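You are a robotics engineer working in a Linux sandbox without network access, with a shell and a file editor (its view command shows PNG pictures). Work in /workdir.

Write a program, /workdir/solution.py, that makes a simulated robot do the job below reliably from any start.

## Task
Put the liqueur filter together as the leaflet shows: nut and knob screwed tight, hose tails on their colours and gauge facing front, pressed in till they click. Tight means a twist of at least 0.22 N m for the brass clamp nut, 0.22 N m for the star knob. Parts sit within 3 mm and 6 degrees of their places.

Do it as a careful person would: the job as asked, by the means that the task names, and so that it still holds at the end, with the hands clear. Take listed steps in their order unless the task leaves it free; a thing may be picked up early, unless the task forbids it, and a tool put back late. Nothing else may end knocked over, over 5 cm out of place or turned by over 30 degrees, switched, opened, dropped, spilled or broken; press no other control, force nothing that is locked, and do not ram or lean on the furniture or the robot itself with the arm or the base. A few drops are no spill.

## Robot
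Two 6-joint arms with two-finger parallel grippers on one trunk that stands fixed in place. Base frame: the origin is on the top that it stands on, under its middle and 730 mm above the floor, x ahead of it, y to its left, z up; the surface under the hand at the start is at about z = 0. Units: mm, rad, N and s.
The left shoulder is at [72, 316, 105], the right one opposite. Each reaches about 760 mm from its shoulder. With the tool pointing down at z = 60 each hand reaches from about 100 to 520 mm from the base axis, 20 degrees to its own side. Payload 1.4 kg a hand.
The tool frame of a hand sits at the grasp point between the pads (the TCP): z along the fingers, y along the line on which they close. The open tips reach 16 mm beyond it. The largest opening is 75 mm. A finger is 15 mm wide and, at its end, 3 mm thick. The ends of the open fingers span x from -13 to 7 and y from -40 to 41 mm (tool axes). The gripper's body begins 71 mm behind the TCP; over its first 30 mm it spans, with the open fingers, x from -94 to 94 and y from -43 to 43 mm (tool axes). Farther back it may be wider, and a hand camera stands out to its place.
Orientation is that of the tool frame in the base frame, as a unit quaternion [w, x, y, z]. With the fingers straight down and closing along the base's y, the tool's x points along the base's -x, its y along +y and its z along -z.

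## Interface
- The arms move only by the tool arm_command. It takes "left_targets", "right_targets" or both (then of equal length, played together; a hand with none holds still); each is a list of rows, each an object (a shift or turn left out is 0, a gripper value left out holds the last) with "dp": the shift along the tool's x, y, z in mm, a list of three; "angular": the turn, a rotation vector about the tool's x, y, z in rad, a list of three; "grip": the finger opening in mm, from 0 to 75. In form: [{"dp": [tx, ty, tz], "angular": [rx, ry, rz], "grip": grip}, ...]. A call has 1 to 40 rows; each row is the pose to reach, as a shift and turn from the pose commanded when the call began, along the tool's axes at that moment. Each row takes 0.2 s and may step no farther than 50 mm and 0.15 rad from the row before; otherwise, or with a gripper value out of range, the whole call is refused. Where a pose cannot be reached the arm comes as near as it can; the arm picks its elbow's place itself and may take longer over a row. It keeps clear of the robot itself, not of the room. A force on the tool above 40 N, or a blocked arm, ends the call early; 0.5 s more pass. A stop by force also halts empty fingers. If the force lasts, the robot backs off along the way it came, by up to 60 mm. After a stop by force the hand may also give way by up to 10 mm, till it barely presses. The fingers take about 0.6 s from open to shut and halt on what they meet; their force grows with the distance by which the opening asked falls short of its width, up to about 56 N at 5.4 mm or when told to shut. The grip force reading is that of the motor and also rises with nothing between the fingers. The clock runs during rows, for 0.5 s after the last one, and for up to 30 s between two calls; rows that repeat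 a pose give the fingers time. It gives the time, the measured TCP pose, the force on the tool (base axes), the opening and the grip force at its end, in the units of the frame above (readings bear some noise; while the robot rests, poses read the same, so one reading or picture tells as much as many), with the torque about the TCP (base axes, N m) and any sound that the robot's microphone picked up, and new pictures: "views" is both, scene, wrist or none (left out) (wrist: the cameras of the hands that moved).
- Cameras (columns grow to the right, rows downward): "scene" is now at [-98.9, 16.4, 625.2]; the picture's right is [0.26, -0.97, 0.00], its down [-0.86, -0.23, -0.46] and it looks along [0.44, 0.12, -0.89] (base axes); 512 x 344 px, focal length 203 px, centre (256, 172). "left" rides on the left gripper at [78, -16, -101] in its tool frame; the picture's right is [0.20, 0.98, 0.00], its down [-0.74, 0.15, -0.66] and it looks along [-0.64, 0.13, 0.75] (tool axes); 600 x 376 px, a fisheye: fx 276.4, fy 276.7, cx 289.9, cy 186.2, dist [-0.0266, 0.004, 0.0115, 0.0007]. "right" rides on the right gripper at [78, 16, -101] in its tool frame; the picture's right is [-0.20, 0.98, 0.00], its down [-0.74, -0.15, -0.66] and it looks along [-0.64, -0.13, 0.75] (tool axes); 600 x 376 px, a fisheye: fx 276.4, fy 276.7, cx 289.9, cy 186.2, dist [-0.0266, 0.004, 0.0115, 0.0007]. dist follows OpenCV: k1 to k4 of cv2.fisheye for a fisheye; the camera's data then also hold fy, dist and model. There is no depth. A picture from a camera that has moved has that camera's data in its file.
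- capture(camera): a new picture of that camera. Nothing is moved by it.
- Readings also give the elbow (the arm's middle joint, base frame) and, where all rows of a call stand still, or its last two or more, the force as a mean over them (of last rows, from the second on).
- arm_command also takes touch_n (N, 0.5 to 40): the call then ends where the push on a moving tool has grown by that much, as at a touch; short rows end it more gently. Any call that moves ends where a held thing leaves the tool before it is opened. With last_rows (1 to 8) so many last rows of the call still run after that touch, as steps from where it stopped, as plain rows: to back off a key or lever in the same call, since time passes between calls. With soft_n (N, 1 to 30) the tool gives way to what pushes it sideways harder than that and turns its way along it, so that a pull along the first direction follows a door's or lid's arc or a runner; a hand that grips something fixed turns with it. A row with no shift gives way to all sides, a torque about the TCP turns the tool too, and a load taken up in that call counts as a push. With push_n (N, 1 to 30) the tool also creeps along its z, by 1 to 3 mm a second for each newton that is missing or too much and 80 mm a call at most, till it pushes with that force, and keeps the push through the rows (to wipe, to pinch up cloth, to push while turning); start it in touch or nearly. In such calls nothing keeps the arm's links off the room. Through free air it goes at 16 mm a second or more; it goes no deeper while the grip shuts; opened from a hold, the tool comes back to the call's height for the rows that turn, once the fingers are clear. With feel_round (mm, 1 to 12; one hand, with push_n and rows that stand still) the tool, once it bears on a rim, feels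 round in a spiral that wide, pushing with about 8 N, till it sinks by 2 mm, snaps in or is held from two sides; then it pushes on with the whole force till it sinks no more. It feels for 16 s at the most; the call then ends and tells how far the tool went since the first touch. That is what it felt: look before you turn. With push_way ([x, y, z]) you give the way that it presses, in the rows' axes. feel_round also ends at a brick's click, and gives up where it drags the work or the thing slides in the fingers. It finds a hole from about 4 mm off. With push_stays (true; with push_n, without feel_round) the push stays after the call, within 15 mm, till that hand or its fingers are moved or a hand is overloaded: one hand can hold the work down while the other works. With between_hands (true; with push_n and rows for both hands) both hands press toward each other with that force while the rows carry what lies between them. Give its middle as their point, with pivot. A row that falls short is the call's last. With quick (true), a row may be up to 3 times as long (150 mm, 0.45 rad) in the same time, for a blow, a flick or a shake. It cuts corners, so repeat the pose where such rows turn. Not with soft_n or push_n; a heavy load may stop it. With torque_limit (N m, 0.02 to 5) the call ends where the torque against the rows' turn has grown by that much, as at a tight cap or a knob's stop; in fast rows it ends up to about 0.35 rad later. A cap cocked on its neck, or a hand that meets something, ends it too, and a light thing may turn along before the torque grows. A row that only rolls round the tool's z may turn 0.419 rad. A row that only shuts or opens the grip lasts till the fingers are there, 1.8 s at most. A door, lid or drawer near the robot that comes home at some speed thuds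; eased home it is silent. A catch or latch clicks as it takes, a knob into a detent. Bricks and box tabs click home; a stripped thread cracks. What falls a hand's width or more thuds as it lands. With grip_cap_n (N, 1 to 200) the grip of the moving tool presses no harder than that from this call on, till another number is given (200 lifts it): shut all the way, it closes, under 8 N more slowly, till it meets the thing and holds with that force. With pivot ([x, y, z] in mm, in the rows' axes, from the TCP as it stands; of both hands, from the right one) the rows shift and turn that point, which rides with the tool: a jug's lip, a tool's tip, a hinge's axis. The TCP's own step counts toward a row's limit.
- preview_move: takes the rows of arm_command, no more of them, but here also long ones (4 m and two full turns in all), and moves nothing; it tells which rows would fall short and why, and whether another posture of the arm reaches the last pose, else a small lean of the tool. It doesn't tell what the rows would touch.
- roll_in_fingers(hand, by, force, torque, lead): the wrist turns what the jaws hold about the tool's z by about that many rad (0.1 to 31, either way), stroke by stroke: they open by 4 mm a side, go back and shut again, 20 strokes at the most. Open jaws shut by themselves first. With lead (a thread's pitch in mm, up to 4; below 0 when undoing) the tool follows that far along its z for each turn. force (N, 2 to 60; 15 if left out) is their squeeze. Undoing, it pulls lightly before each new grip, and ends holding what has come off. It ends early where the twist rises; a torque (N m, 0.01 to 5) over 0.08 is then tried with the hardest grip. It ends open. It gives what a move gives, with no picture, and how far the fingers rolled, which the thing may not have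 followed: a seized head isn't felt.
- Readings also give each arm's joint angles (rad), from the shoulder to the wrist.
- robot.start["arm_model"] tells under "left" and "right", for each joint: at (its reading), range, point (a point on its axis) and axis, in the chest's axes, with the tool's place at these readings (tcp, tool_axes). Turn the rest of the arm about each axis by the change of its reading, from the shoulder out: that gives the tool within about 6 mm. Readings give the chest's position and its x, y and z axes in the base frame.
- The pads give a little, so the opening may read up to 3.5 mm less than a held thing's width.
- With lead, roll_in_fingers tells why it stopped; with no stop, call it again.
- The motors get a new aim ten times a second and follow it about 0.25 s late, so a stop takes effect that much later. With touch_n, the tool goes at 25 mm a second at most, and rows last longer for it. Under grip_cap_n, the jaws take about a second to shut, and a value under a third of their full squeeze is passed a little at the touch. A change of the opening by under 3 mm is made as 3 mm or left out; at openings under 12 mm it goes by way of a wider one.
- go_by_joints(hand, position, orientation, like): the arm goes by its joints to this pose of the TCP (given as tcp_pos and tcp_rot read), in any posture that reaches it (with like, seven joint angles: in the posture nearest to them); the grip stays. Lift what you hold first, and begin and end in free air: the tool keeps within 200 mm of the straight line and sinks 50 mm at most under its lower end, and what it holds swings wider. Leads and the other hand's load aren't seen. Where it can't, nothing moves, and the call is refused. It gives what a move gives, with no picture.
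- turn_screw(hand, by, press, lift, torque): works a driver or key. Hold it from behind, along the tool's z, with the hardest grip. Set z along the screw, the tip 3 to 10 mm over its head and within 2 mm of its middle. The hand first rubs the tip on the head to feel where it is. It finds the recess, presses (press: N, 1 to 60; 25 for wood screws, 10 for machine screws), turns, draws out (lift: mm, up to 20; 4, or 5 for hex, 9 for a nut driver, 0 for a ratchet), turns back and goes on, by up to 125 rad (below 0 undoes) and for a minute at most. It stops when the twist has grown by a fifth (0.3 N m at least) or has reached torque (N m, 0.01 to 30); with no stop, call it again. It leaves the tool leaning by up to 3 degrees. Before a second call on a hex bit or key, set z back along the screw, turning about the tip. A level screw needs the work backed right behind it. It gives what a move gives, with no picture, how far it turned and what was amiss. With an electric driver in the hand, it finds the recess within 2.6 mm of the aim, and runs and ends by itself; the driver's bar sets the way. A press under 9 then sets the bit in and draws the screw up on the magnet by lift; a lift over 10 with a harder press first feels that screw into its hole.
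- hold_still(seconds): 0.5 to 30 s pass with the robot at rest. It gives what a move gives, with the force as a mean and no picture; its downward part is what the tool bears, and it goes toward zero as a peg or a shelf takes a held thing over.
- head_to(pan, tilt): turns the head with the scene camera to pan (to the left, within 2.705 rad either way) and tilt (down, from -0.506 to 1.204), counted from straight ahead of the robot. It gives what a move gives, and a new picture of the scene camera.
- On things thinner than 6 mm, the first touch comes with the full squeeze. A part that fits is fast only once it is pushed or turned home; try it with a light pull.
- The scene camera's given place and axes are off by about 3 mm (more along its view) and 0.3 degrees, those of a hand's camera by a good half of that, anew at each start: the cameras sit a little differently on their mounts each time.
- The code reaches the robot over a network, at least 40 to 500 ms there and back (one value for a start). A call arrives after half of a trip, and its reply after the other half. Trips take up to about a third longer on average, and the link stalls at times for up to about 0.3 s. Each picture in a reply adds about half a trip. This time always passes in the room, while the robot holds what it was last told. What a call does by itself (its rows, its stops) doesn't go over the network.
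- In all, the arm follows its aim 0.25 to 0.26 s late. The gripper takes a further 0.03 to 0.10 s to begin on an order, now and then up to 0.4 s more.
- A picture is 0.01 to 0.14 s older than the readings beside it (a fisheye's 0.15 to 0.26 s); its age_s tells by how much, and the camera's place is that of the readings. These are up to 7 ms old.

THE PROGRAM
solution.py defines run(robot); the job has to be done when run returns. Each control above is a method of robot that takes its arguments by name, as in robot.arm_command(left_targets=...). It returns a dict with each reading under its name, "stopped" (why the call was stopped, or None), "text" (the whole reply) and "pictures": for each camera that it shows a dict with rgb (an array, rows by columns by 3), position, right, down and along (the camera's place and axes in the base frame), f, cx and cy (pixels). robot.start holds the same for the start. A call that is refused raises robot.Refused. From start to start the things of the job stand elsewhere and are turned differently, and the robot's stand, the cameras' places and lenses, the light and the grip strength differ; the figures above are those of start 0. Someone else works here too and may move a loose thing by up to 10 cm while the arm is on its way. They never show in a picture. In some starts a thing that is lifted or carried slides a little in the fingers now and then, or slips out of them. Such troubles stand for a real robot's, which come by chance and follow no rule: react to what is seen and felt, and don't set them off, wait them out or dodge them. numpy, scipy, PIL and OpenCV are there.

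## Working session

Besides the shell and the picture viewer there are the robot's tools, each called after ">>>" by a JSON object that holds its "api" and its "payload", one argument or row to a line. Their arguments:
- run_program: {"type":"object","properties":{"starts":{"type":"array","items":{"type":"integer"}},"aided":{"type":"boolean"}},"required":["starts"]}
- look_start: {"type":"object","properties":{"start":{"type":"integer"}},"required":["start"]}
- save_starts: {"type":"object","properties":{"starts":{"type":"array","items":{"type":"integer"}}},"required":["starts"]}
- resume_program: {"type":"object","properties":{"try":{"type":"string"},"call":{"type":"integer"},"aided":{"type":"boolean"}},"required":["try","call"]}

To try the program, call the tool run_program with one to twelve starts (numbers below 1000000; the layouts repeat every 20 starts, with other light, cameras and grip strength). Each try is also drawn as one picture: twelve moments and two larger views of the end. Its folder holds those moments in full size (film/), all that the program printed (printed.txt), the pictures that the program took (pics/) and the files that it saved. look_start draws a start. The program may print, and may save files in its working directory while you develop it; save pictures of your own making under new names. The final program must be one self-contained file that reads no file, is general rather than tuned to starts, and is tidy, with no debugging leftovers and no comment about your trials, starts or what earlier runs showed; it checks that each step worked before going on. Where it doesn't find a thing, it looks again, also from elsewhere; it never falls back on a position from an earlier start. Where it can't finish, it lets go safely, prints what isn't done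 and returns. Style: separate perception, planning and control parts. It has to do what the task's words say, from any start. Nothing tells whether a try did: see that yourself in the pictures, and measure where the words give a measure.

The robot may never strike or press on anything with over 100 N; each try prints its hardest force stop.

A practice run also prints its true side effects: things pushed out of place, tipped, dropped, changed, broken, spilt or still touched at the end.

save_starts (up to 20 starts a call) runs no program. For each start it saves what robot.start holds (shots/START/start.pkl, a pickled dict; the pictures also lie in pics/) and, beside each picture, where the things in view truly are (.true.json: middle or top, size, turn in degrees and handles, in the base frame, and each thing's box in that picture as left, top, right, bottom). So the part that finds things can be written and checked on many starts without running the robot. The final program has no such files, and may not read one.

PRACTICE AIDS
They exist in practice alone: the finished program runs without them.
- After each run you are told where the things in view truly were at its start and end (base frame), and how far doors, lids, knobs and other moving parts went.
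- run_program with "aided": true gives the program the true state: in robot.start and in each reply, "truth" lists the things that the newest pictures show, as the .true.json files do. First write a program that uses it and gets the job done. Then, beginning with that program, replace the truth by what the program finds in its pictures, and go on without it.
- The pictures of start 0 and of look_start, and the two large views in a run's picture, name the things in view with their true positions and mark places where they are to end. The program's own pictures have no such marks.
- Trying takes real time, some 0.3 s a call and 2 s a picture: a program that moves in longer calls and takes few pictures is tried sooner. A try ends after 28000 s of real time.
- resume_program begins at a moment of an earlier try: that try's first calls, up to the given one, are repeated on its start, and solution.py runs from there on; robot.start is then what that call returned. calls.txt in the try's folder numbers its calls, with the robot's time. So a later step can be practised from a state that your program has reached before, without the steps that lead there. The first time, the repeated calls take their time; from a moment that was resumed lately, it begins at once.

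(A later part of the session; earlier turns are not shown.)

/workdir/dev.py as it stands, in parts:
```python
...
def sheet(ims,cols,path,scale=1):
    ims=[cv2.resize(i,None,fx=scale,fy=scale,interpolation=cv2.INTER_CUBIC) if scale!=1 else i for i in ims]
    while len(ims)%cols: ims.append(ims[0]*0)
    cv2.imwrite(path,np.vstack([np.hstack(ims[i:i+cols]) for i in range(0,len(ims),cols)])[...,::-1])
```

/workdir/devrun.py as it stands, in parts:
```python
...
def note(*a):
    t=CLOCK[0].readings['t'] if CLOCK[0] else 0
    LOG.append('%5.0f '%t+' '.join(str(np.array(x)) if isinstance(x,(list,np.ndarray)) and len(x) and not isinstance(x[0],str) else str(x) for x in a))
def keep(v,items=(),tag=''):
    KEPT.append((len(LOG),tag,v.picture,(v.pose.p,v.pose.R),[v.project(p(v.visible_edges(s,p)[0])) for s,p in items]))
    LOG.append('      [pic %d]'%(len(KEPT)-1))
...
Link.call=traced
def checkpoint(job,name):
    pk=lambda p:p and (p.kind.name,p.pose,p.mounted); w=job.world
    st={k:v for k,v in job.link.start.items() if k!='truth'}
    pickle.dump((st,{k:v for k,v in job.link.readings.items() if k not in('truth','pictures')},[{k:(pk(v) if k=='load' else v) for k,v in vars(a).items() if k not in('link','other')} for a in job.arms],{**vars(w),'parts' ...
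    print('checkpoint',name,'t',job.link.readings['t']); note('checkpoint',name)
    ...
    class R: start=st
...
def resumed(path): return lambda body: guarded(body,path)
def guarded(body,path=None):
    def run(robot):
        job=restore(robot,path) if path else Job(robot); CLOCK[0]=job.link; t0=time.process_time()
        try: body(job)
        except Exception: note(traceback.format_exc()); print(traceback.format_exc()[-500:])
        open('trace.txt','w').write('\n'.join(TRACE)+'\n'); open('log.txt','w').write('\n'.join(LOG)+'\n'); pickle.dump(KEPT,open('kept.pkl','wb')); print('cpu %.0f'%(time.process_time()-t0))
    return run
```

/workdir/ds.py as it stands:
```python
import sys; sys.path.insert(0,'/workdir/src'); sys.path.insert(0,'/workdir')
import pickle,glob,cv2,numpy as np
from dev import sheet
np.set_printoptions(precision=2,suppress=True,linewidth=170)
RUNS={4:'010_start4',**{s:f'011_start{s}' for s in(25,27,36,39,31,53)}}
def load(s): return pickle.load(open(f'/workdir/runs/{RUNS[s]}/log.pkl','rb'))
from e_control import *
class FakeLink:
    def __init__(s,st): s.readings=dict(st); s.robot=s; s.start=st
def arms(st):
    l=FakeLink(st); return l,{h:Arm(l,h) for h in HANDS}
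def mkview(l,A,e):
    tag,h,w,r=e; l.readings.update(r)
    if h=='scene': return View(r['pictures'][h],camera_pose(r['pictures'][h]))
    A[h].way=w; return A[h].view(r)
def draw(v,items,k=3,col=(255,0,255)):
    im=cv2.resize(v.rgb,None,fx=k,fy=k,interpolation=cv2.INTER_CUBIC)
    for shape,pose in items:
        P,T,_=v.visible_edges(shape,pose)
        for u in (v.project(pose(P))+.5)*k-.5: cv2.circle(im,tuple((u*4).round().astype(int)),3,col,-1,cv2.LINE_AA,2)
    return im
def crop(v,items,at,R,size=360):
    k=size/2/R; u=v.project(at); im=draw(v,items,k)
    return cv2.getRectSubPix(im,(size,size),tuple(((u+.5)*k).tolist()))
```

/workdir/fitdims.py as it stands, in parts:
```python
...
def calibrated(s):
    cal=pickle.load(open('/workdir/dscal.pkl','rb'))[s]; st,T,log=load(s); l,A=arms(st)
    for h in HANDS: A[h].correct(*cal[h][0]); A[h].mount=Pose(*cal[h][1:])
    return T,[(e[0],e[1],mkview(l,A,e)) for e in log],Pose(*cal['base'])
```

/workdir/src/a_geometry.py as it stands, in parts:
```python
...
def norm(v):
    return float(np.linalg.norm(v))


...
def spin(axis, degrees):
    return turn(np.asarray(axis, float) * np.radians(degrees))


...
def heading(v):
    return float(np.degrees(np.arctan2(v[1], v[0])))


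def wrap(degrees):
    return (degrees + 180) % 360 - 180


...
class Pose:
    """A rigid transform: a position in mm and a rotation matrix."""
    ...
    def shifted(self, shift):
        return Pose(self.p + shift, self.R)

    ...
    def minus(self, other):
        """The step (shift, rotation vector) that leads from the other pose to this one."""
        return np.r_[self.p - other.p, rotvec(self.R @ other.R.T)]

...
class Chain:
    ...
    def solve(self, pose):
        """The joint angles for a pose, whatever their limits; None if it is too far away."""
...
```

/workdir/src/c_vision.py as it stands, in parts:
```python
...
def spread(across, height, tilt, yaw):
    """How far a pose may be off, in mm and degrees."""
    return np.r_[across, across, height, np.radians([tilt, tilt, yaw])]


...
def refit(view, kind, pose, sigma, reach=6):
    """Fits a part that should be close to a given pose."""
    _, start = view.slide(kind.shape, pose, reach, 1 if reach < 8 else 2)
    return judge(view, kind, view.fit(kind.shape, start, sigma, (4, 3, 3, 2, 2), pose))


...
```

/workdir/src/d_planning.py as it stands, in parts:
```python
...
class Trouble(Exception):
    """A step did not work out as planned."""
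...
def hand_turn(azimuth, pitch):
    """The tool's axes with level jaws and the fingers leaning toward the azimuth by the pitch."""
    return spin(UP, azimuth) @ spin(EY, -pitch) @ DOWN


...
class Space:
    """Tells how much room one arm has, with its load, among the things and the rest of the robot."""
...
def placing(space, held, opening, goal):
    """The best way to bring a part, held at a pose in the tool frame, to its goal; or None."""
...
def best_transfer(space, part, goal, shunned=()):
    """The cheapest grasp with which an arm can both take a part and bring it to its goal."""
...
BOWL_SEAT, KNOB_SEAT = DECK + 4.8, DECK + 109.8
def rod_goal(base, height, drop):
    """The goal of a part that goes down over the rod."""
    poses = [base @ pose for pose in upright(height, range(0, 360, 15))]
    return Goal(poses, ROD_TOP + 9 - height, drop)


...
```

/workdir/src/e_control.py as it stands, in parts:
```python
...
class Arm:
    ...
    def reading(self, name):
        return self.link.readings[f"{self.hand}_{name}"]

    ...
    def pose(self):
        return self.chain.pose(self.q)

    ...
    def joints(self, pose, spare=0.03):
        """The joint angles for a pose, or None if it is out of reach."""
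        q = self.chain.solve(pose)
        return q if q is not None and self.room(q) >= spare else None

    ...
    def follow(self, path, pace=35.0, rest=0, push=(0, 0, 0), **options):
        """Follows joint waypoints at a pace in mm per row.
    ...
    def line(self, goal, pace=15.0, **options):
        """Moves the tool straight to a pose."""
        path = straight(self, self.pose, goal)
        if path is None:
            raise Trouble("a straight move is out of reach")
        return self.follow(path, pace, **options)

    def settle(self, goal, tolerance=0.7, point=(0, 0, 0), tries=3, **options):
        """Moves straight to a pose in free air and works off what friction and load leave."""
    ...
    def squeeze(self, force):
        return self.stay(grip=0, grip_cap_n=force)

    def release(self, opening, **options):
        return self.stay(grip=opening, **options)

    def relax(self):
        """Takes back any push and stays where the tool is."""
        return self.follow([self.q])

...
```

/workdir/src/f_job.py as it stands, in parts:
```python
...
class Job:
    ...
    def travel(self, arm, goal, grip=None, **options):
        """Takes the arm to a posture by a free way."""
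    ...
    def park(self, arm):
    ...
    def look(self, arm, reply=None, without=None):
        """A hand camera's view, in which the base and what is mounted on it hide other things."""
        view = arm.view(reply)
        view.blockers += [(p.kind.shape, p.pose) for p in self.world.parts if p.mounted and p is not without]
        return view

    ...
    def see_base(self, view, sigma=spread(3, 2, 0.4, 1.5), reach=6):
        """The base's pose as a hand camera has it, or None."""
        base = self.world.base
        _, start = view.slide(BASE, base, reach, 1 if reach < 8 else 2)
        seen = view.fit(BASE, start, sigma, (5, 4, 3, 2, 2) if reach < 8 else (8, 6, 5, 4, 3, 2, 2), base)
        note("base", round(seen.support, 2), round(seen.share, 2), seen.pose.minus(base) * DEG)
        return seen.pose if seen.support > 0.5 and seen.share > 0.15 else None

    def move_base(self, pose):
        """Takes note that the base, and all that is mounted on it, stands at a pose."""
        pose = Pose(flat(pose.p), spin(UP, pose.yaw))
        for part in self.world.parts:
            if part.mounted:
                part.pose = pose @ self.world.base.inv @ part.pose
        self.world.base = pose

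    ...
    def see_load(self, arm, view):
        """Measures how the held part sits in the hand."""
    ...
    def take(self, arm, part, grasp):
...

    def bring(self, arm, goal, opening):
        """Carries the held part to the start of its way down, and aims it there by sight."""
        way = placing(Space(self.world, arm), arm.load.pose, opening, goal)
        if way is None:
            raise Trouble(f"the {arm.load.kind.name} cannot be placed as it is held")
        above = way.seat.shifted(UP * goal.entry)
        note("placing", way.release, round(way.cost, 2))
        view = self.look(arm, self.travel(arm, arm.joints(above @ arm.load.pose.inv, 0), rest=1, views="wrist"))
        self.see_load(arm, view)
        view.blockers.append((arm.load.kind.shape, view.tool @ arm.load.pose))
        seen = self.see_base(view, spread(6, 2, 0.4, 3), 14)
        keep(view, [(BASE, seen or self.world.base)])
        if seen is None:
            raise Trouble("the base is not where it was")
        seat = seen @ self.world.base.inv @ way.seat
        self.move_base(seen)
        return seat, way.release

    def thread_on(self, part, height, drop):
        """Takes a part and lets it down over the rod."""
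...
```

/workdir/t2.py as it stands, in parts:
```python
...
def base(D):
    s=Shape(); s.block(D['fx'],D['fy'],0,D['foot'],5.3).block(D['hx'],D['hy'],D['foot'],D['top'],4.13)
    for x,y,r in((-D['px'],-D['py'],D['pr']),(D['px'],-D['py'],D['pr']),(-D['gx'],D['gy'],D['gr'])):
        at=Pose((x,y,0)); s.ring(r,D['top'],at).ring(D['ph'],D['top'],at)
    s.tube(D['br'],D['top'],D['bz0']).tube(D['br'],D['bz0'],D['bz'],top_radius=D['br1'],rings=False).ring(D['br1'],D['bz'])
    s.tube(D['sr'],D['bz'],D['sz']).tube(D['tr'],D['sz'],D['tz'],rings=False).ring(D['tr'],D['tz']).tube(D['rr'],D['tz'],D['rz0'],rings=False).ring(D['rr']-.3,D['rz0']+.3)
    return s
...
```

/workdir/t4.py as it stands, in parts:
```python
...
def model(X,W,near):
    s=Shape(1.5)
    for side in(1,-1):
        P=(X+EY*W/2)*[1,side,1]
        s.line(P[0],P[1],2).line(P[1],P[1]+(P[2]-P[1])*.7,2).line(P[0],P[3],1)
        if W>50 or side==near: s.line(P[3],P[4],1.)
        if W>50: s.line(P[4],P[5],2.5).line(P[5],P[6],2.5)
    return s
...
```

>>> {"api": "resume_program", "payload": {
  "try": "017_start9",
  "call": 223,
  "aided": true
}}

```text
start 9: the program ran to its end; ended at 789 s after 90 calls; force stops 0; side effects: none; picture: runs/019_start9/film.png
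truly, at the start (base frame, mm): filter base middle [351.0, -2.0, 81.0], turned -88.0 degrees; drain disc middle [412.0, 420.0, 13.0], turned -80.0 degrees; filter pad middle [313.0, 381.0, 18.0], turned 90.0 degrees; drain disc middle [406.0, 334.0, 13.0], turned 68.0 degrees; filter pad middle [313.0, 291.0, 18.0], turned 90.0 degrees; drain disc middle [389.0, 201.0, 13.0], turned 90.0 degrees; filter pad middle [314.0, 201.0, 18.0], turned 90.0 degrees; drain disc middle [112.0, 418.0, 5.0], turned -10.0 degrees; bowl seal middle [383.0, -219.0, 19.0], turned 90.0 degrees; filter bowl middle [454.0, -325.0, 60.0], turned 15.0 degrees; brass clamp nut middle [223.0, 269.0, 15.0], turned 76.0 degrees; star knob middle [239.0, 201.0, 21.0], turned 90.0 degrees; blue hose tail middle [268.0, -211.0, 33.0], turned -90.0 degrees; yellow hose tail middle [239.0, -297.0, 20.0], turned 92.0 degrees; pressure gauge middle [268.0, -351.0, 44.0], turned -90.0 degrees; bowl board middle [353.0, -281.0, 10.0], turned -90.0 degrees
truly, at the end (base frame, mm): filter base middle [169.0, -12.0, 81.0], turned -88.0 degrees; drain disc middle [169.0, -12.0, 99.0], turned -81.0 degrees; filter pad middle [170.0, -12.0, 64.0], turned 120.0 degrees; drain disc middle [169.0, -12.0, 85.0], turned 70.0 degrees; filter pad middle [169.0, -13.0, 78.0], turned 112.0 degrees; drain disc middle [169.0, -13.0, 71.0], turned 158.0 degrees; filter pad middle [169.0, -12.0, 92.0], turned 109.0 degrees; drain disc middle [169.0, -12.0, 57.0], turned 168.0 degrees; bowl seal middle [169.0, -12.0, 43.0], turned 73.0 degrees; filter bowl middle [453.0, -325.0, 60.0], turned 15.0 degrees; brass clamp nut middle [169.0, -12.0, 111.0], turned -40.0 degrees; star knob middle [239.0, 201.0, 21.0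], turned 90.0 degrees; blue hose tail middle [267.0, -212.0, 33.0], turned -90.0 degrees; yellow hose tail middle [239.0, -298.0, 20.0], turned 1.0 degrees; pressure gauge middle [267.0, -352.0, 44.0], turned -90.0 degrees; disc board middle [313.0, 291.0, 11.0], turned -90.0 degrees
['stopped', 'text', 't', 'chest position', 'chest axes', 'head pan, tilt', 'truth', 'pictures', 'short']
checkpoint seated t 737.3
cpu 3
```

```bash
cd /workdir; cut -c1-230 runs/019_start9/log.txt; grep -o "{'[a-z ]*': [^}]*}$" runs/019_start9/trace.txt | sort | uniq -c | cut -c1-200 | head
```

```text
  472 base 0.85 0.38 [0.8 2.  2.2 0.1 0.2 0.5]
  492 0 -90 [[ 120. -176.    0.]] 34.0 0.0 [-0.2 -0.1  0. ] [1.2 3.6 2.9] None
  513 1 -89 [[120.   4.   0.]] 34.0 0.01 [-0.1  0.2  0.1] [1.5 3.8 1. ] None
  533 2 -89 [[ 119. -176.    0.]] 34.0 -0.04 [ 0.1 -0.   0.1] [1.  0.4 0.9] None
  554 3 -89 [[118.   4.   0.]] 34.0 -0.04 [0.1 0.  0.1] [1.7 1.  0.8] None
  576 4 -90 [[ 117. -176.    0.]] 34.0 -0.03 [ 0.2 -0.1  0.1] [-0.5  0.4 -0.2] None
  597 5 -89 [[116.   4.   0.]] 34.0 -0.02 [-0.1  0.   0.1] [2.3 1.5 1.9] None
  619 6 -90 [[ 115. -176.    0.]] 34.0 -0.04 [-0.1 -0.   0.1] [1.1 2.9 1.4] None
  641 7 -89 [[114.   5.   0.]] 34.0 -0.01 [-0.1 -0.   0.1] [1.9 2.2 1.9] None
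  659 8 -90 [[ 113. -176.    0.]] 34.0 0.0 [-0.2  0.1  0. ] [0.8 3.  2.5] None
  680 9 -89 [[113.   4.   0.]] 34.0 0.0 [0.1 0.  0. ] [1.1 1.3 1.4] None
  701 10 -89 [[ 112. -176.    0.]] 34.0 -0.04 [ 0.  -0.1  0.1] [ 0.4 -0.4  1.1] None
  723 11 -89 [[111.   4.   0.]] 34.0 -0.04 [ 0.1 -0.   0.1] [0.3 0.1 1.8] None
  736 12 74 [[111. -12.   0.]] 34.0 0.02 [ 0.1 -0.2 -0.1] [-0.9  0.7  1.4] stopped in row 5 (right hand): the torque grew by the amount asked; the commanded pose is now the measured one
  737 checkpoint seated
  743 step 30.0 29.9 [[111. -12.   0.]] 33.8 0.08 [-0.3 -3.2 -0.1] None 
  744 step 28.5 29.6 [[111. -12.   0.]] 33.8 0.13 [-1.1 -3.8  0.3] None 
  746 step 27.0 28.8 [[111. -13.   0.]] 33.8 0.19 [-0.4 -3.  -0.7] None 
  748 step 25.5 27.8 [[111. -14.   0.]] 33.8 0.26 [1.1 1.3 1.7] None 
  750 step 24.0 26.4 [[111. -15.   0.]] 33.8 0.26 [ 0.8 -1.7 -0.3] None 
  751 step 22.5 25.1 [[111. -17.   0.]] 33.8 0.3 [ 0.7 -2.3  0.5] None 
  753 step 21.0 23.6 [[111. -18.   0.]] 33.8 0.33 [ 0.  -1.8 -0.3] None 
  755 step 19.5 22.6 [[111. -19.   0.]] 33.8 0.36 [ 0.1 -3.3  0.5] None 
  756 step 18.0 21.4 [[111. -20.   0.]] 33.8 0.36 [ 0.4 -2.3  0.3] None 
  758 step 16.5 20.1 [[111. -21.   0.]] 33.8 0.45 [ 0.1 -2.1  0. ] None 
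  760 step 15.0 19.1 [[111. -23.   0.]] 33.8 0.52 [-0.2 -2.5  0.9] None 
  762 step 13.5 17.9 [[111. -24.   0.]] 33.8 0.54 [ 0.5 -2.2  0.2] None 
  763 step 12.0 16.7 [[111. -25.   0.]] 33.8 0.64 [0.3 0.3 0.3] None 
  765 step 10.5 15.6 [[111. -26.   0.]] 33.8 0.69 [ 0.4 -0.9  1.5] None 
  767 step 9.0 14.5 [[111. -27.   0.]] 33.8 0.75 [-0.2  0.8  0.7] None 
  768 step 7.5 13.2 [[111. -28.   0.]] 33.8 0.8 [-1.5  0.1  1. ] None 
  770 step 6.0 12.0 [[111. -29.   0.]] 33.8 0.84 [ 0.  -0.7  2.7] None 
  772 step 4.5 10.9 [[111. -30.   0.]] 33.8 0.9 [-0.6  0.4  0.9] None 
  773 step 3.0 9.6 [[111. -31.   0.]] 33.8 0.93 [-0.9 -0.2  0.4] None 
  775 step 1.5 8.5 [[111. -32.   0.]] 33.8 0.94 [-0.2 -1.1  0.2] None 
  777 step 0.0 7.2 [[111. -33.   0.]] 33.8 1.02 [0.5 1.  0. ] None 
  778 step -1.5 6.2 [[111. -34.   0.]] 33.8 1.05 [-0.6  1.2  1.1] None 
  780 step -3.0 5.0 [[111. -35.   0.]] 33.8 1.16 [-0.9  1.  -0.5] None 
  782 step -4.5 3.6 [[111. -36.   0.]] 33.8 1.21 [-0.6  0.2  2. ] None 
  784 step -6.0 2.6 [[111. -37.   0.]] 33.8 1.19 [-0.1  0.7  1. ] None 
  785 step -7.5 1.2 [[111. -38.   0.]] 33.8 1.26 [0.3 0.6 0.4] None 
  787 step -9.0 -0.6 [[111. -39.   0.]] 34.0 1.23 [-0.2  1.6  0.6] None 
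```

```bash
cd /workdir; cat >> src/f_job.py <<'E'

    def tighten(self, part, seat, height):
        """Screws a part down stroke by stroke, with the tool's point at a height, till it is tight."""
        world = self.world
        arm = min(self.arms, key=lambda arm: abs(norm(world.base.p - arm.chain.foot) - 260))
        azimuth, axis = heading(world.base.p - arm.chain.foot), world.base.p
        self.park(arm.other)

        def at(angle, lift=0.0, pitch=0):
            return Pose(axis + UP * (height + lift), hand_turn(azimuth + angle, pitch))

        def angle():
            return wrap(heading(-arm.pose.R[:, 0]) - azimuth)

        def arc(end, sink=0.0):
            count = int(abs(end - angle()) / 5) + 1
            path = [arm.joints(at(a, -z), -0.02) for a, z in np.linspace((angle(), 0), (end, sink), count + 1)[1:]]
            if any(q is None for q in path):
                raise Trouble(f"the {part.kind.name} cannot be turned where it is")
            return path

        view = self.look(arm, self.travel(arm, arm.joints(at(0, 35, 14), 0), 58, rest=1, views="wrist"))
        seen = self.see_base(view, spread(6, 2, 0.4, 3), 14)
        keep(view, [(BASE, seen or world.base)])
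        axis = seen(UP * height) - UP * height
        arm.settle(at(0), 1.0)
        for _ in range(26):
            arm.follow(arc(90), 40)
            arm.squeeze(15)
            reply = arm.follow(arc(-90, 1.5), 30, torque_limit=0.2)
            note("stroke", round(angle()), arm.width, reply["stopped"], arm.reading("ft_force"), arm.reading("wrist_torque")[2])
            arm.release(50)
            if reply["stopped"]:
                arm.follow(arc(30), 40)
                arm.squeeze(200)
                idle = arm.reading("wrist_torque")[2]
                for step in np.arange(28, -30, -2.0):
                    arm.follow([arm.joints(at(step), -0.02)], rest=2)
                    twist = arm.reading("wrist_torque")[2]
                    note("twist", round(angle(), 1), idle, twist, arm.width)
                    if twist > TWIST[part.kind]:
                        break
                arm.relax()
                arm.release(58)
                if twist > TWIST[part.kind]:
                    break
        arm.follow(arc(0), 40)
        part.pose = world.base @ Pose(UP * seat)
        view = self.look(arm, arm.line(at(0, 35, 14), rest=1, views="wrist"), part)
        keep(view, [(part.kind.shape, part.pose)])


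TWIST = {NUT: 0.5, KNOB: 1.2}
E
sed -i 's/^BOWL_SEAT, KNOB_SEAT = .*/BOWL_SEAT, KNOB_SEAT = DECK + 5, DECK + 110/' src/d_planning.py
cat > solution.py <<'E'
import sys; sys.path.insert(0,"/workdir")
from devrun import *
@resumed('/workdir/runs/017_start9/nut.ck')
def run(job):
    w=job.world; nut=w.parts[-1]; nut.pose=nut.pose.shifted(UP*10)
    def one(k): return min((p for p in job.world.parts if p.kind is k and not p.mounted),key=lambda p:p.pose.p[0])
    job.tighten(nut,104,123); checkpoint(job,'tight')
    job.thread_on(one(BOWL),BOWL_SEAT,4); checkpoint(job,'bowl')
    k=one(KNOB); job.thread_on(k,KNOB_SEAT+7,0); checkpoint(job,'knob')
    job.tighten(k,KNOB_SEAT,163); checkpoint(job,'knobtight')
E
```

```text
(no output)
```

>>> {"api": "resume_program", "payload": {
  "try": "017_start9",
  "call": 223,
  "aided": true
}}

```text
start 9: the program ran to its end; ended at 758 s after 86 calls; force stops 0; side effects: fl bowl is still touched; picture: runs/020_start9/film.png
truly, at the start (base frame, mm): filter base middle [351.0, -2.0, 81.0], turned -88.0 degrees; drain disc middle [412.0, 420.0, 13.0], turned -80.0 degrees; filter pad middle [313.0, 381.0, 18.0], turned 90.0 degrees; drain disc middle [406.0, 334.0, 13.0], turned 68.0 degrees; filter pad middle [313.0, 291.0, 18.0], turned 90.0 degrees; drain disc middle [389.0, 201.0, 13.0], turned 90.0 degrees; filter pad middle [314.0, 201.0, 18.0], turned 90.0 degrees; drain disc middle [112.0, 418.0, 5.0], turned -10.0 degrees; bowl seal middle [383.0, -219.0, 19.0], turned 90.0 degrees; filter bowl middle [454.0, -325.0, 60.0], turned 15.0 degrees; brass clamp nut middle [223.0, 269.0, 15.0], turned 76.0 degrees; star knob middle [239.0, 201.0, 21.0], turned 90.0 degrees; blue hose tail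 middle [268.0, -211.0, 33.0], turned -90.0 degrees; yellow hose tail middle [239.0, -297.0, 20.0], turned 92.0 degrees; pressure gauge middle [268.0, -351.0, 44.0], turned -90.0 degrees; bowl board middle [353.0, -281.0, 10.0], turned -90.0 degrees
truly, at the end (base frame, mm): filter base middle [169.0, -12.0, 81.0], turned -88.0 degrees; drain disc middle [169.0, -13.0, 99.0], turned 175.0 degrees; filter pad middle [170.0, -13.0, 64.0], turned -5.0 degrees; drain disc middle [169.0, -13.0, 85.0], turned -15.0 degrees; filter pad middle [169.0, -13.0, 78.0], turned 14.0 degrees; drain disc middle [169.0, -12.0, 71.0], turned 37.0 degrees; filter pad middle [169.0, -13.0, 92.0], turned 28.0 degrees; drain disc middle [169.0, -12.0, 57.0], turned 38.0 degrees; bowl seal middle [169.0, -12.0, 43.0], turned 73.0 degrees; filter bowl middle [167.0, -16.0, 213.0], turned 122.0 degrees; brass clamp nut middle [169.0, -12.0, 111.0], turned -23.0 degrees; star knob middle [239.0, 201.0, 21.0], turned 90.0 degrees; blue hose tail middle [267.0, -212.0, 33.0], turned -90.0 degrees; yellow hose tail middle [239.0, -298.0, 20.0], turned 1.0 degrees; pressure gauge middle [267.0, -352.0, 44.0], turned -90.0 degrees; disc board middle [313.0, 291.0, 11.0], turned -90.0 degrees
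checkpoint tight t 730.3
 55, in run
    try: body(job)
         ~~~~^^^^^
  File "solution.py", line 8, in run
    job.thread_on(one(BOWL),BOWL_SEAT,4); checkpoint(job,'bowl')
    ~~~~~~~~~~~~~^^^^^^^^^^^^^^^^^^^^^^^
  File "/workdir/src/f_job.py", line 207, in thread_on
    seat, release = self.bring(arm, goal, opening)
                    ~~~~~~~~~~^^^^^^^^^^^^^^^^^^^^
  File "/workdir/src/f_job.py", line 191, in bring
    raise Trouble("the base is not where it was")
d_planning.Trouble: the base is not where it was

cpu 2
```

```bash
cd /workdir; cut -c1-130 runs/020_start9/log.txt | tail -n +13 | grep -v pic; python3 show.py 020s9:all 5 320
```

```text
  676 stroke -89 34.0 None [0.8 0.6 0.9] 0.08
  693 stroke -89 34.0 None [2.4 3.3 1.8] 0.11
  706 stroke 74 34.0 stopped in row 5 (right hand): the torque grew by the amount asked; the commanded pose is now the measured on
  713 twist 30.0 -0.03 0.16 33.8
  714 twist 28.5 -0.03 0.24 33.8
  716 twist 26.8 -0.03 0.31 33.8
  718 twist 25.3 -0.03 0.36 33.8
  719 twist 23.3 -0.03 0.36 33.8
  720 twist 21.8 -0.03 0.41 33.8
  722 twist 20.1 -0.03 0.5 33.8
  724 twist 18.6 -0.03 0.59 33.8
  730 checkpoint tight
  730 plan bowl right 2.7 (28, 95)
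  737 see bowl 0.74 0.69 0.92 [-1.9 -1.1  2.8 -1.4 -1.2 -0.1]
  737 colour 0
  745 at [ 0.1  0.7 -0.3  0.1  0.   0.1]
  747 width 27.8 26.4
  749 load 0.66 0.8 [ 0.3 -0.7  2.4  0.5 -1.7 -0.2]
  749 placing 0.0 0.21
  758 load 0.6 0.8 [ 0.6  0.1  0.3 -0.1  0.8  0.1]
  758 base 0.92 0.04 [ 2.7  3.2  0.4 -0.  -0.1  0.2]
  758 Traceback (most recent call last):
  File "/workdir/devrun.py", line 55, in run
    try: body(job)
         ~~~~^^^^^
  File "solution.py", line 8, in run
    job.thread_on(one(BOWL),BOWL_SEAT,4); checkpoint(job,'bowl')
    ~~~~~~~~~~~~~^^^^^^^^^^^^^^^^^^^^^^^
  File "/workdir/src/f_job.py", line 207, in thread_on
    seat, release = self.bring(arm, goal, opening)
                    ~~~~~~~~~~^^^^^^^^^^^^^^^^^^^^
  File "/workdir/src/f_job.py", line 191, in bring
    raise Trouble("the base is not where it was")
d_planning.Trouble: the base is not where it was
```

View /workdir/v/a.png

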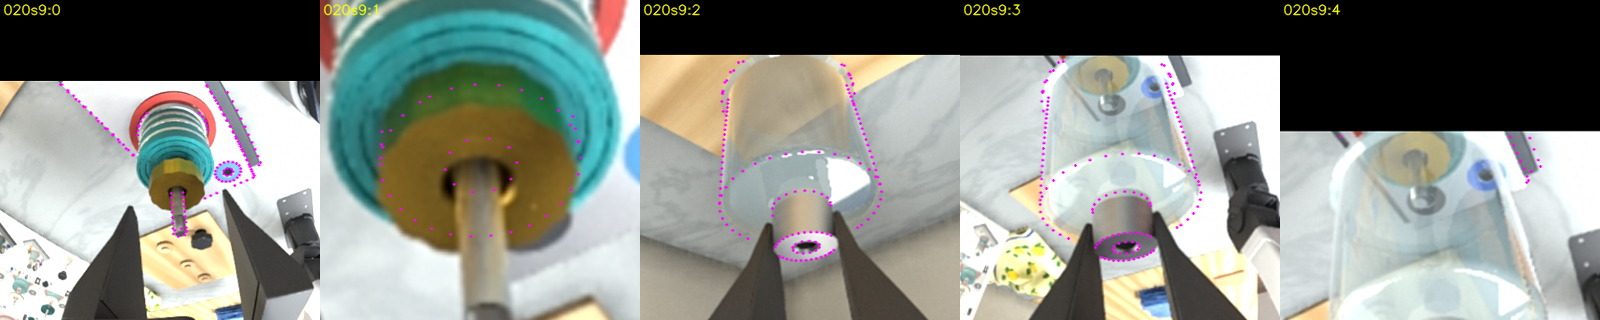

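```bash
cd /workdir; python3 - <<'E'
s=open('src/f_job.py').read()
a=s.index("    def bring(self"); b=s.index("    def tighten(")
s=s[:a]+'''    def aim(self, arm, reply, seat):
        """Measures the load and the base in one view; gives the seat as that view has it."""
        view = self.look(arm, reply)
        self.see_load(arm, view)
        if arm.load.kind is not BOWL:
            view.blockers.append((arm.load.kind.shape, view.tool @ arm.load.pose))
        seen = self.see_base(view, spread(6, 2, 0.4, 3), 14)
        keep(view, [(BASE, seen or self.world.base)])
        if seen is None:
            raise Trouble("the base is not where it was")
        seat = seen @ self.world.base.inv @ seat
        self.move_base(seen)
        return seat

    def thread_on(self, part, height, drop):
        """Takes a part and lets it down over the rod."""
        goal = rod_goal(self.world.base, height, drop)
        cost, grasp, arm = min(((*best_transfer(Space(self.world, arm), part, goal), arm) for arm in self.arms),
                               key=lambda option: option[0])
        if grasp is None:
            raise Trouble(f"the {part.kind.name} is out of reach")
        note("plan", part.kind.name, arm.hand, round(cost, 2), grasp.family)
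        self.park(arm.other)
        self.take(arm, part, grasp)
        opening = min(grasp.width + 10, 75)
        way = placing(Space(self.world, arm), part.pose, opening, goal)
        seat, release = way.seat, way.release

        def lower(z, **options):
            target = seat.shifted(UP * z) @ part.pose.inv
            arm.settle(target, 0.6, part.pose.p, 2, pace=10)
            note("down", round(z), arm.pose(part.pose.p) - target(part.pose.p), arm.reading("ft_force"))

        reply = self.travel(arm, arm.joints(seat.shifted(UP * goal.entry) @ part.pose.inv, 0), rest=1, views="wrist")
        start = goal.entry
        if part.kind is BOWL:
            lower(start)
            start, reply = 42, None
            lower(start)
        seat = self.aim(arm, reply, seat)
        for z in (start, start - 22, SLEEVE_TOP + 3 - height, release):
            if z >= release and z <= start:
                lower(z)
        keep(self.look(arm), [(part.kind.shape, arm.pose @ part.pose)])
        arm.release(opening)
        part.pose, part.mounted, arm.load = self.world.base @ Pose(UP * height), True, None
        self.world.parts.append(part)
        view = self.look(arm, arm.line(arm.pose.shifted(-arm.pose.axis * 40), rest=1, views="wrist"), part)
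        seen = refit(view, part.kind, part.pose, spread(2, 6, 5, 8), 8)
        note("placed", round(seen.support, 2), round(seen.share, 2), seen.pose.minus(part.pose) * DEG)
        keep(view, [(part.kind.shape, part.pose)])
        return arm

'''+s[b:]
s=s.replace("for p in self.world.parts if p.mounted and p is not without]","for p in self.world.parts\n                          if p.mounted and p is not without and p.kind is not BOWL]")
open('src/f_job.py','w').write(s)
E
grep " 730.3" runs/020_start9/calls.txt
cat > solution.py <<'E'
import sys; sys.path.insert(0,"/workdir")
from devrun import *
@resumed('/workdir/runs/020_start9/tight.ck')
def run(job):
    def one(k): return min((p for p in job.world.parts if p.kind is k and not p.mounted),key=lambda p:p.pose.p[0])
    job.thread_on(one(BOWL),BOWL_SEAT,4); checkpoint(job,'bowl')
    k=one(KNOB); job.thread_on(k,KNOB_SEAT+5,0); checkpoint(job,'knob'); print([x for x in job.link.readings['truth'] if 'knob' in x['name']])
    job.tighten(k,KNOB_SEAT,163); checkpoint(job,'knobtight')
E
```

```text
297 730.3 s arm_command
```

>>> {"api": "resume_program", "payload": {
  "try": "020_start9",
  "call": 297,
  "aided": true
}}

```text
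start 9: the program ran to its end; ended at 782 s after 27 calls; force stops 0; side effects: none; picture: runs/021_start9/film.png
truly, at the start (base frame, mm): filter base middle [351.0, -2.0, 81.0], turned -88.0 degrees; drain disc middle [412.0, 420.0, 13.0], turned -80.0 degrees; filter pad middle [313.0, 381.0, 18.0], turned 90.0 degrees; drain disc middle [406.0, 334.0, 13.0], turned 68.0 degrees; filter pad middle [313.0, 291.0, 18.0], turned 90.0 degrees; drain disc middle [389.0, 201.0, 13.0], turned 90.0 degrees; filter pad middle [314.0, 201.0, 18.0], turned 90.0 degrees; drain disc middle [112.0, 418.0, 5.0], turned -10.0 degrees; bowl seal middle [383.0, -219.0, 19.0], turned 90.0 degrees; filter bowl middle [454.0, -325.0, 60.0], turned 15.0 degrees; brass clamp nut middle [223.0, 269.0, 15.0], turned 76.0 degrees; star knob middle [239.0, 201.0, 21.0], turned 90.0 degrees; blue hose tail middle [268.0, -211.0, 33.0], turned -90.0 degrees; yellow hose tail middle [239.0, -297.0, 20.0], turned 92.0 degrees; pressure gauge middle [268.0, -351.0, 44.0], turned -90.0 degrees; bowl board middle [353.0, -281.0, 10.0], turned -90.0 degrees
truly, at the end (base frame, mm): filter base middle [169.0, -12.0, 81.0], turned -88.0 degrees; drain disc middle [169.0, -13.0, 99.0], turned 175.0 degrees; filter pad middle [170.0, -13.0, 64.0], turned -5.0 degrees; drain disc middle [169.0, -13.0, 85.0], turned -15.0 degrees; filter pad middle [169.0, -13.0, 78.0], turned 14.0 degrees; drain disc middle [169.0, -12.0, 71.0], turned 37.0 degrees; filter pad middle [169.0, -13.0, 92.0], turned 28.0 degrees; drain disc middle [169.0, -12.0, 57.0], turned 38.0 degrees; bowl seal middle [169.0, -12.0, 43.0], turned 73.0 degrees; filter bowl middle [169.0, -13.0,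 97.0], turned 122.0 degrees; brass clamp nut middle [169.0, -12.0, 111.0], turned -23.0 degrees; star knob middle [239.0, 201.0, 21.0], turned 90.0 degrees; yellow hose tail middle [239.0, -298.0, 20.0], turned 1.0 degrees; pressure gauge middle [267.0, -352.0, 44.0], turned -90.0 degrees; disc board middle [313.0, 291.0, 11.0], turned -90.0 degrees; filter leaflet middle [605.0, 44.0, 133.0], turned -90.0 degrees
checkpoint bowl t 777.3
on.py", line 7, in run
    k=one(KNOB); job.thread_on(k,KNOB_SEAT+5,0); checkpoint(job,'knob'); print([x for x in job.link.readings['truth'] if 'knob' in x['name']])
                 ~~~~~~~~~~~~~^^^^^^^^^^^^^^^^^
  File "/workdir/src/f_job.py", line 202, in thread_on
    self.take(arm, part, grasp)
    ~~~~~~~~~^^^^^^^^^^^^^^^^^^
  File "/workdir/src/f_job.py", line 165, in take
    raise Trouble(f"the {part.kind.name} is not where it was")
d_planning.Trouble: the star knob is not where it was

cpu 2
```

```bash
cd /workdir; cut -c1-130 runs/021_start9/log.txt | grep -v pic | head -80; python3 show.py 021s9:all 6 260
```

```text
  730 plan bowl right 2.7 (28, 95)
  738 see bowl 0.74 0.7 0.93 [-1.9 -0.9  2.9 -1.5 -1.4 -0.2]
  738 colour 0
  745 at [ 0.4 -1.  -1.2  0.1 -0.  -0.2]
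  747 width 27.5 26.3
  749 load 0.64 0.79 [-0.1 -0.4  1.5  0.4 -1.5 -0.2]
  760 down 124 [-0.1 -0.4 -1.7] [-1.8 -0.1 -4.4]
  764 down 42 [0.5 0.3 0.3] [ 1.5  0.1 -1.4]
  764 load 0.55 0.79 [ 0.3  0.3  0.3 -0.2  0.5  0.1]
  764 base 0.56 0.27 [2.1 2.2 2.3 0.1 0.  0. ]
  767 down 42 [1.3 2.  1.9] [-1.  -2.6 -4.4]
  770 down 20 [-1.  -2.9 -3.6] [-1.9 -2.9 -4.5]
  773 down 0 [-1.2 -1.2  0.8] [-1.   0.2  1.4]
  777 placed 0.53 0.85 [ 2.8  2.1  1.9  1.5 -1.1 -0. ]
  777 checkpoint bowl
  777 plan star knob right 0.11 (20, 11)
  782 see star knob 0.0 0.47 1.0 [ 1.7  0.2  5.5  0.5 -5.8 -5.9]
  782 colour 0.7467096997676669
  782 Traceback (most recent call last):
  File "/workdir/devrun.py", line 55, in run
    try: body(job)
         ~~~~^^^^^
  File "solution.py", line 7, in run
    k=one(KNOB); job.thread_on(k,KNOB_SEAT+5,0); checkpoint(job,'knob'); print([x for x in job.link.readings['truth'] if 'knob' in
                 ~~~~~~~~~~~~~^^^^^^^^^^^^^^^^^
  File "/workdir/src/f_job.py", line 202, in thread_on
    self.take(arm, part, grasp)
    ~~~~~~~~~^^^^^^^^^^^^^^^^^^
  File "/workdir/src/f_job.py", line 165, in take
    raise Trouble(f"the {part.kind.name} is not where it was")
d_planning.Trouble: the star knob is not where it was
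```

View /workdir/v/a.png

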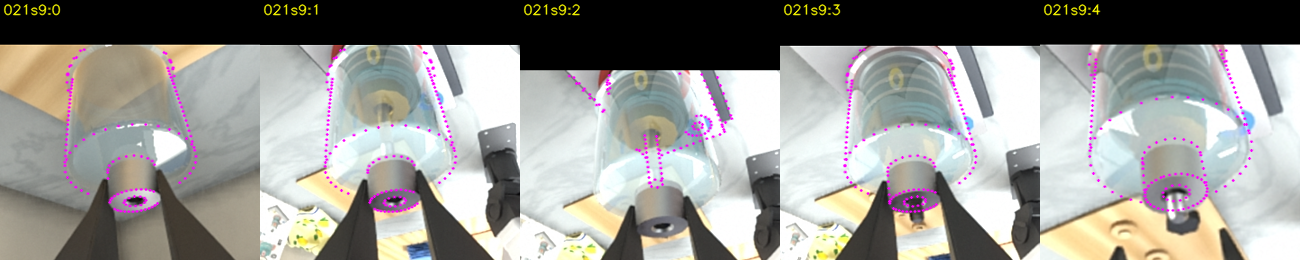

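```bash
cd /workdir; python3 - <<'E'
s=open('devrun.py').read()
s=s.replace("def checkpoint(",'''LAGS=[]; _follow=Arm.follow
def followed(self,path,*a,**k):
    q0=self.q; r=_follow(self,path,*a,**k); c,m=self.model.solve(self.aim),self.model.solve(self.read_pose)
    if not r['short'] and not self.push.any() and c is not None and m is not None: LAGS.append((self.hand,r['t'],self.way.copy(),c-m,self.q,q0,np.array(path[-1]),self.load and self.load.kind.name,k.get('rest',0),self.sag.copy()))
    return r
Arm.follow=followed
def checkpoint(''',1).replace("pickle.dump(KEPT,","pickle.dump(LAGS,open('lags.pkl','wb')); pickle.dump(KEPT,")
open('devrun.py','w').write(s)
E
cat > t17.py <<'E'
from fitdims import *
ims=[]
for s in RUNS:
    T,V,b=calibrated(s); t=[x for x in T if x['name']=='star knob'][0]
    for tag,h,v in V:
        if tag=='star knob':
            P=Pose(np.array(t['centre'])-UP*13,spin(UP,t['yaw'])); F=[refit(v,KNOB,Pose(P.p,P.R@spin(UP,y)),spread(5,3,2,8),8) for y in(0,15,30,45)]; f=max(F,key=lambda f:f.support)
            print(s,[round(f.support,2) for f in F],f.pose.minus(P)*[1,1,1,57,57,57]); ims+=[crop(v,[],P(UP*13),55,300),crop(v,[(KNOB.shape,f.pose)],P(UP*13),55,300)]
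sheet(ims[:12],6,'v/a.png',0.85)
E
python3 t17.py
```

```text
4 [0.44, 0.91, 0.9, 0.9] [ 0.72 -0.13  2.07 -0.58 -0.83 29.79]
25 [0.39, 0.81, 0.81, 0.81] [ 0.18 -1.08  2.31 -1.16 -0.94 29.09]
27 [0.42, 0.92, 0.92, 0.92] [-0.81 -0.06  1.68 -0.33 -0.24 30.26]
36 [0.49, 0.83, 0.84, 0.84] [ 0.64  0.36  3.49  0.5  -0.56 30.36]
39 [0.41, 0.9, 0.9, 0.9] [-0.11  2.52  1.89  0.5  -0.11 30.36]
31 [0.47, 0.93, 0.94, 0.93] [-0.59  1.11  1.88  0.27  0.5  29.13]
53 [0.39, 0.8, 0.8, 0.8] [ 0.35 -0.28  1.29  0.15  0.28 30.18]
```

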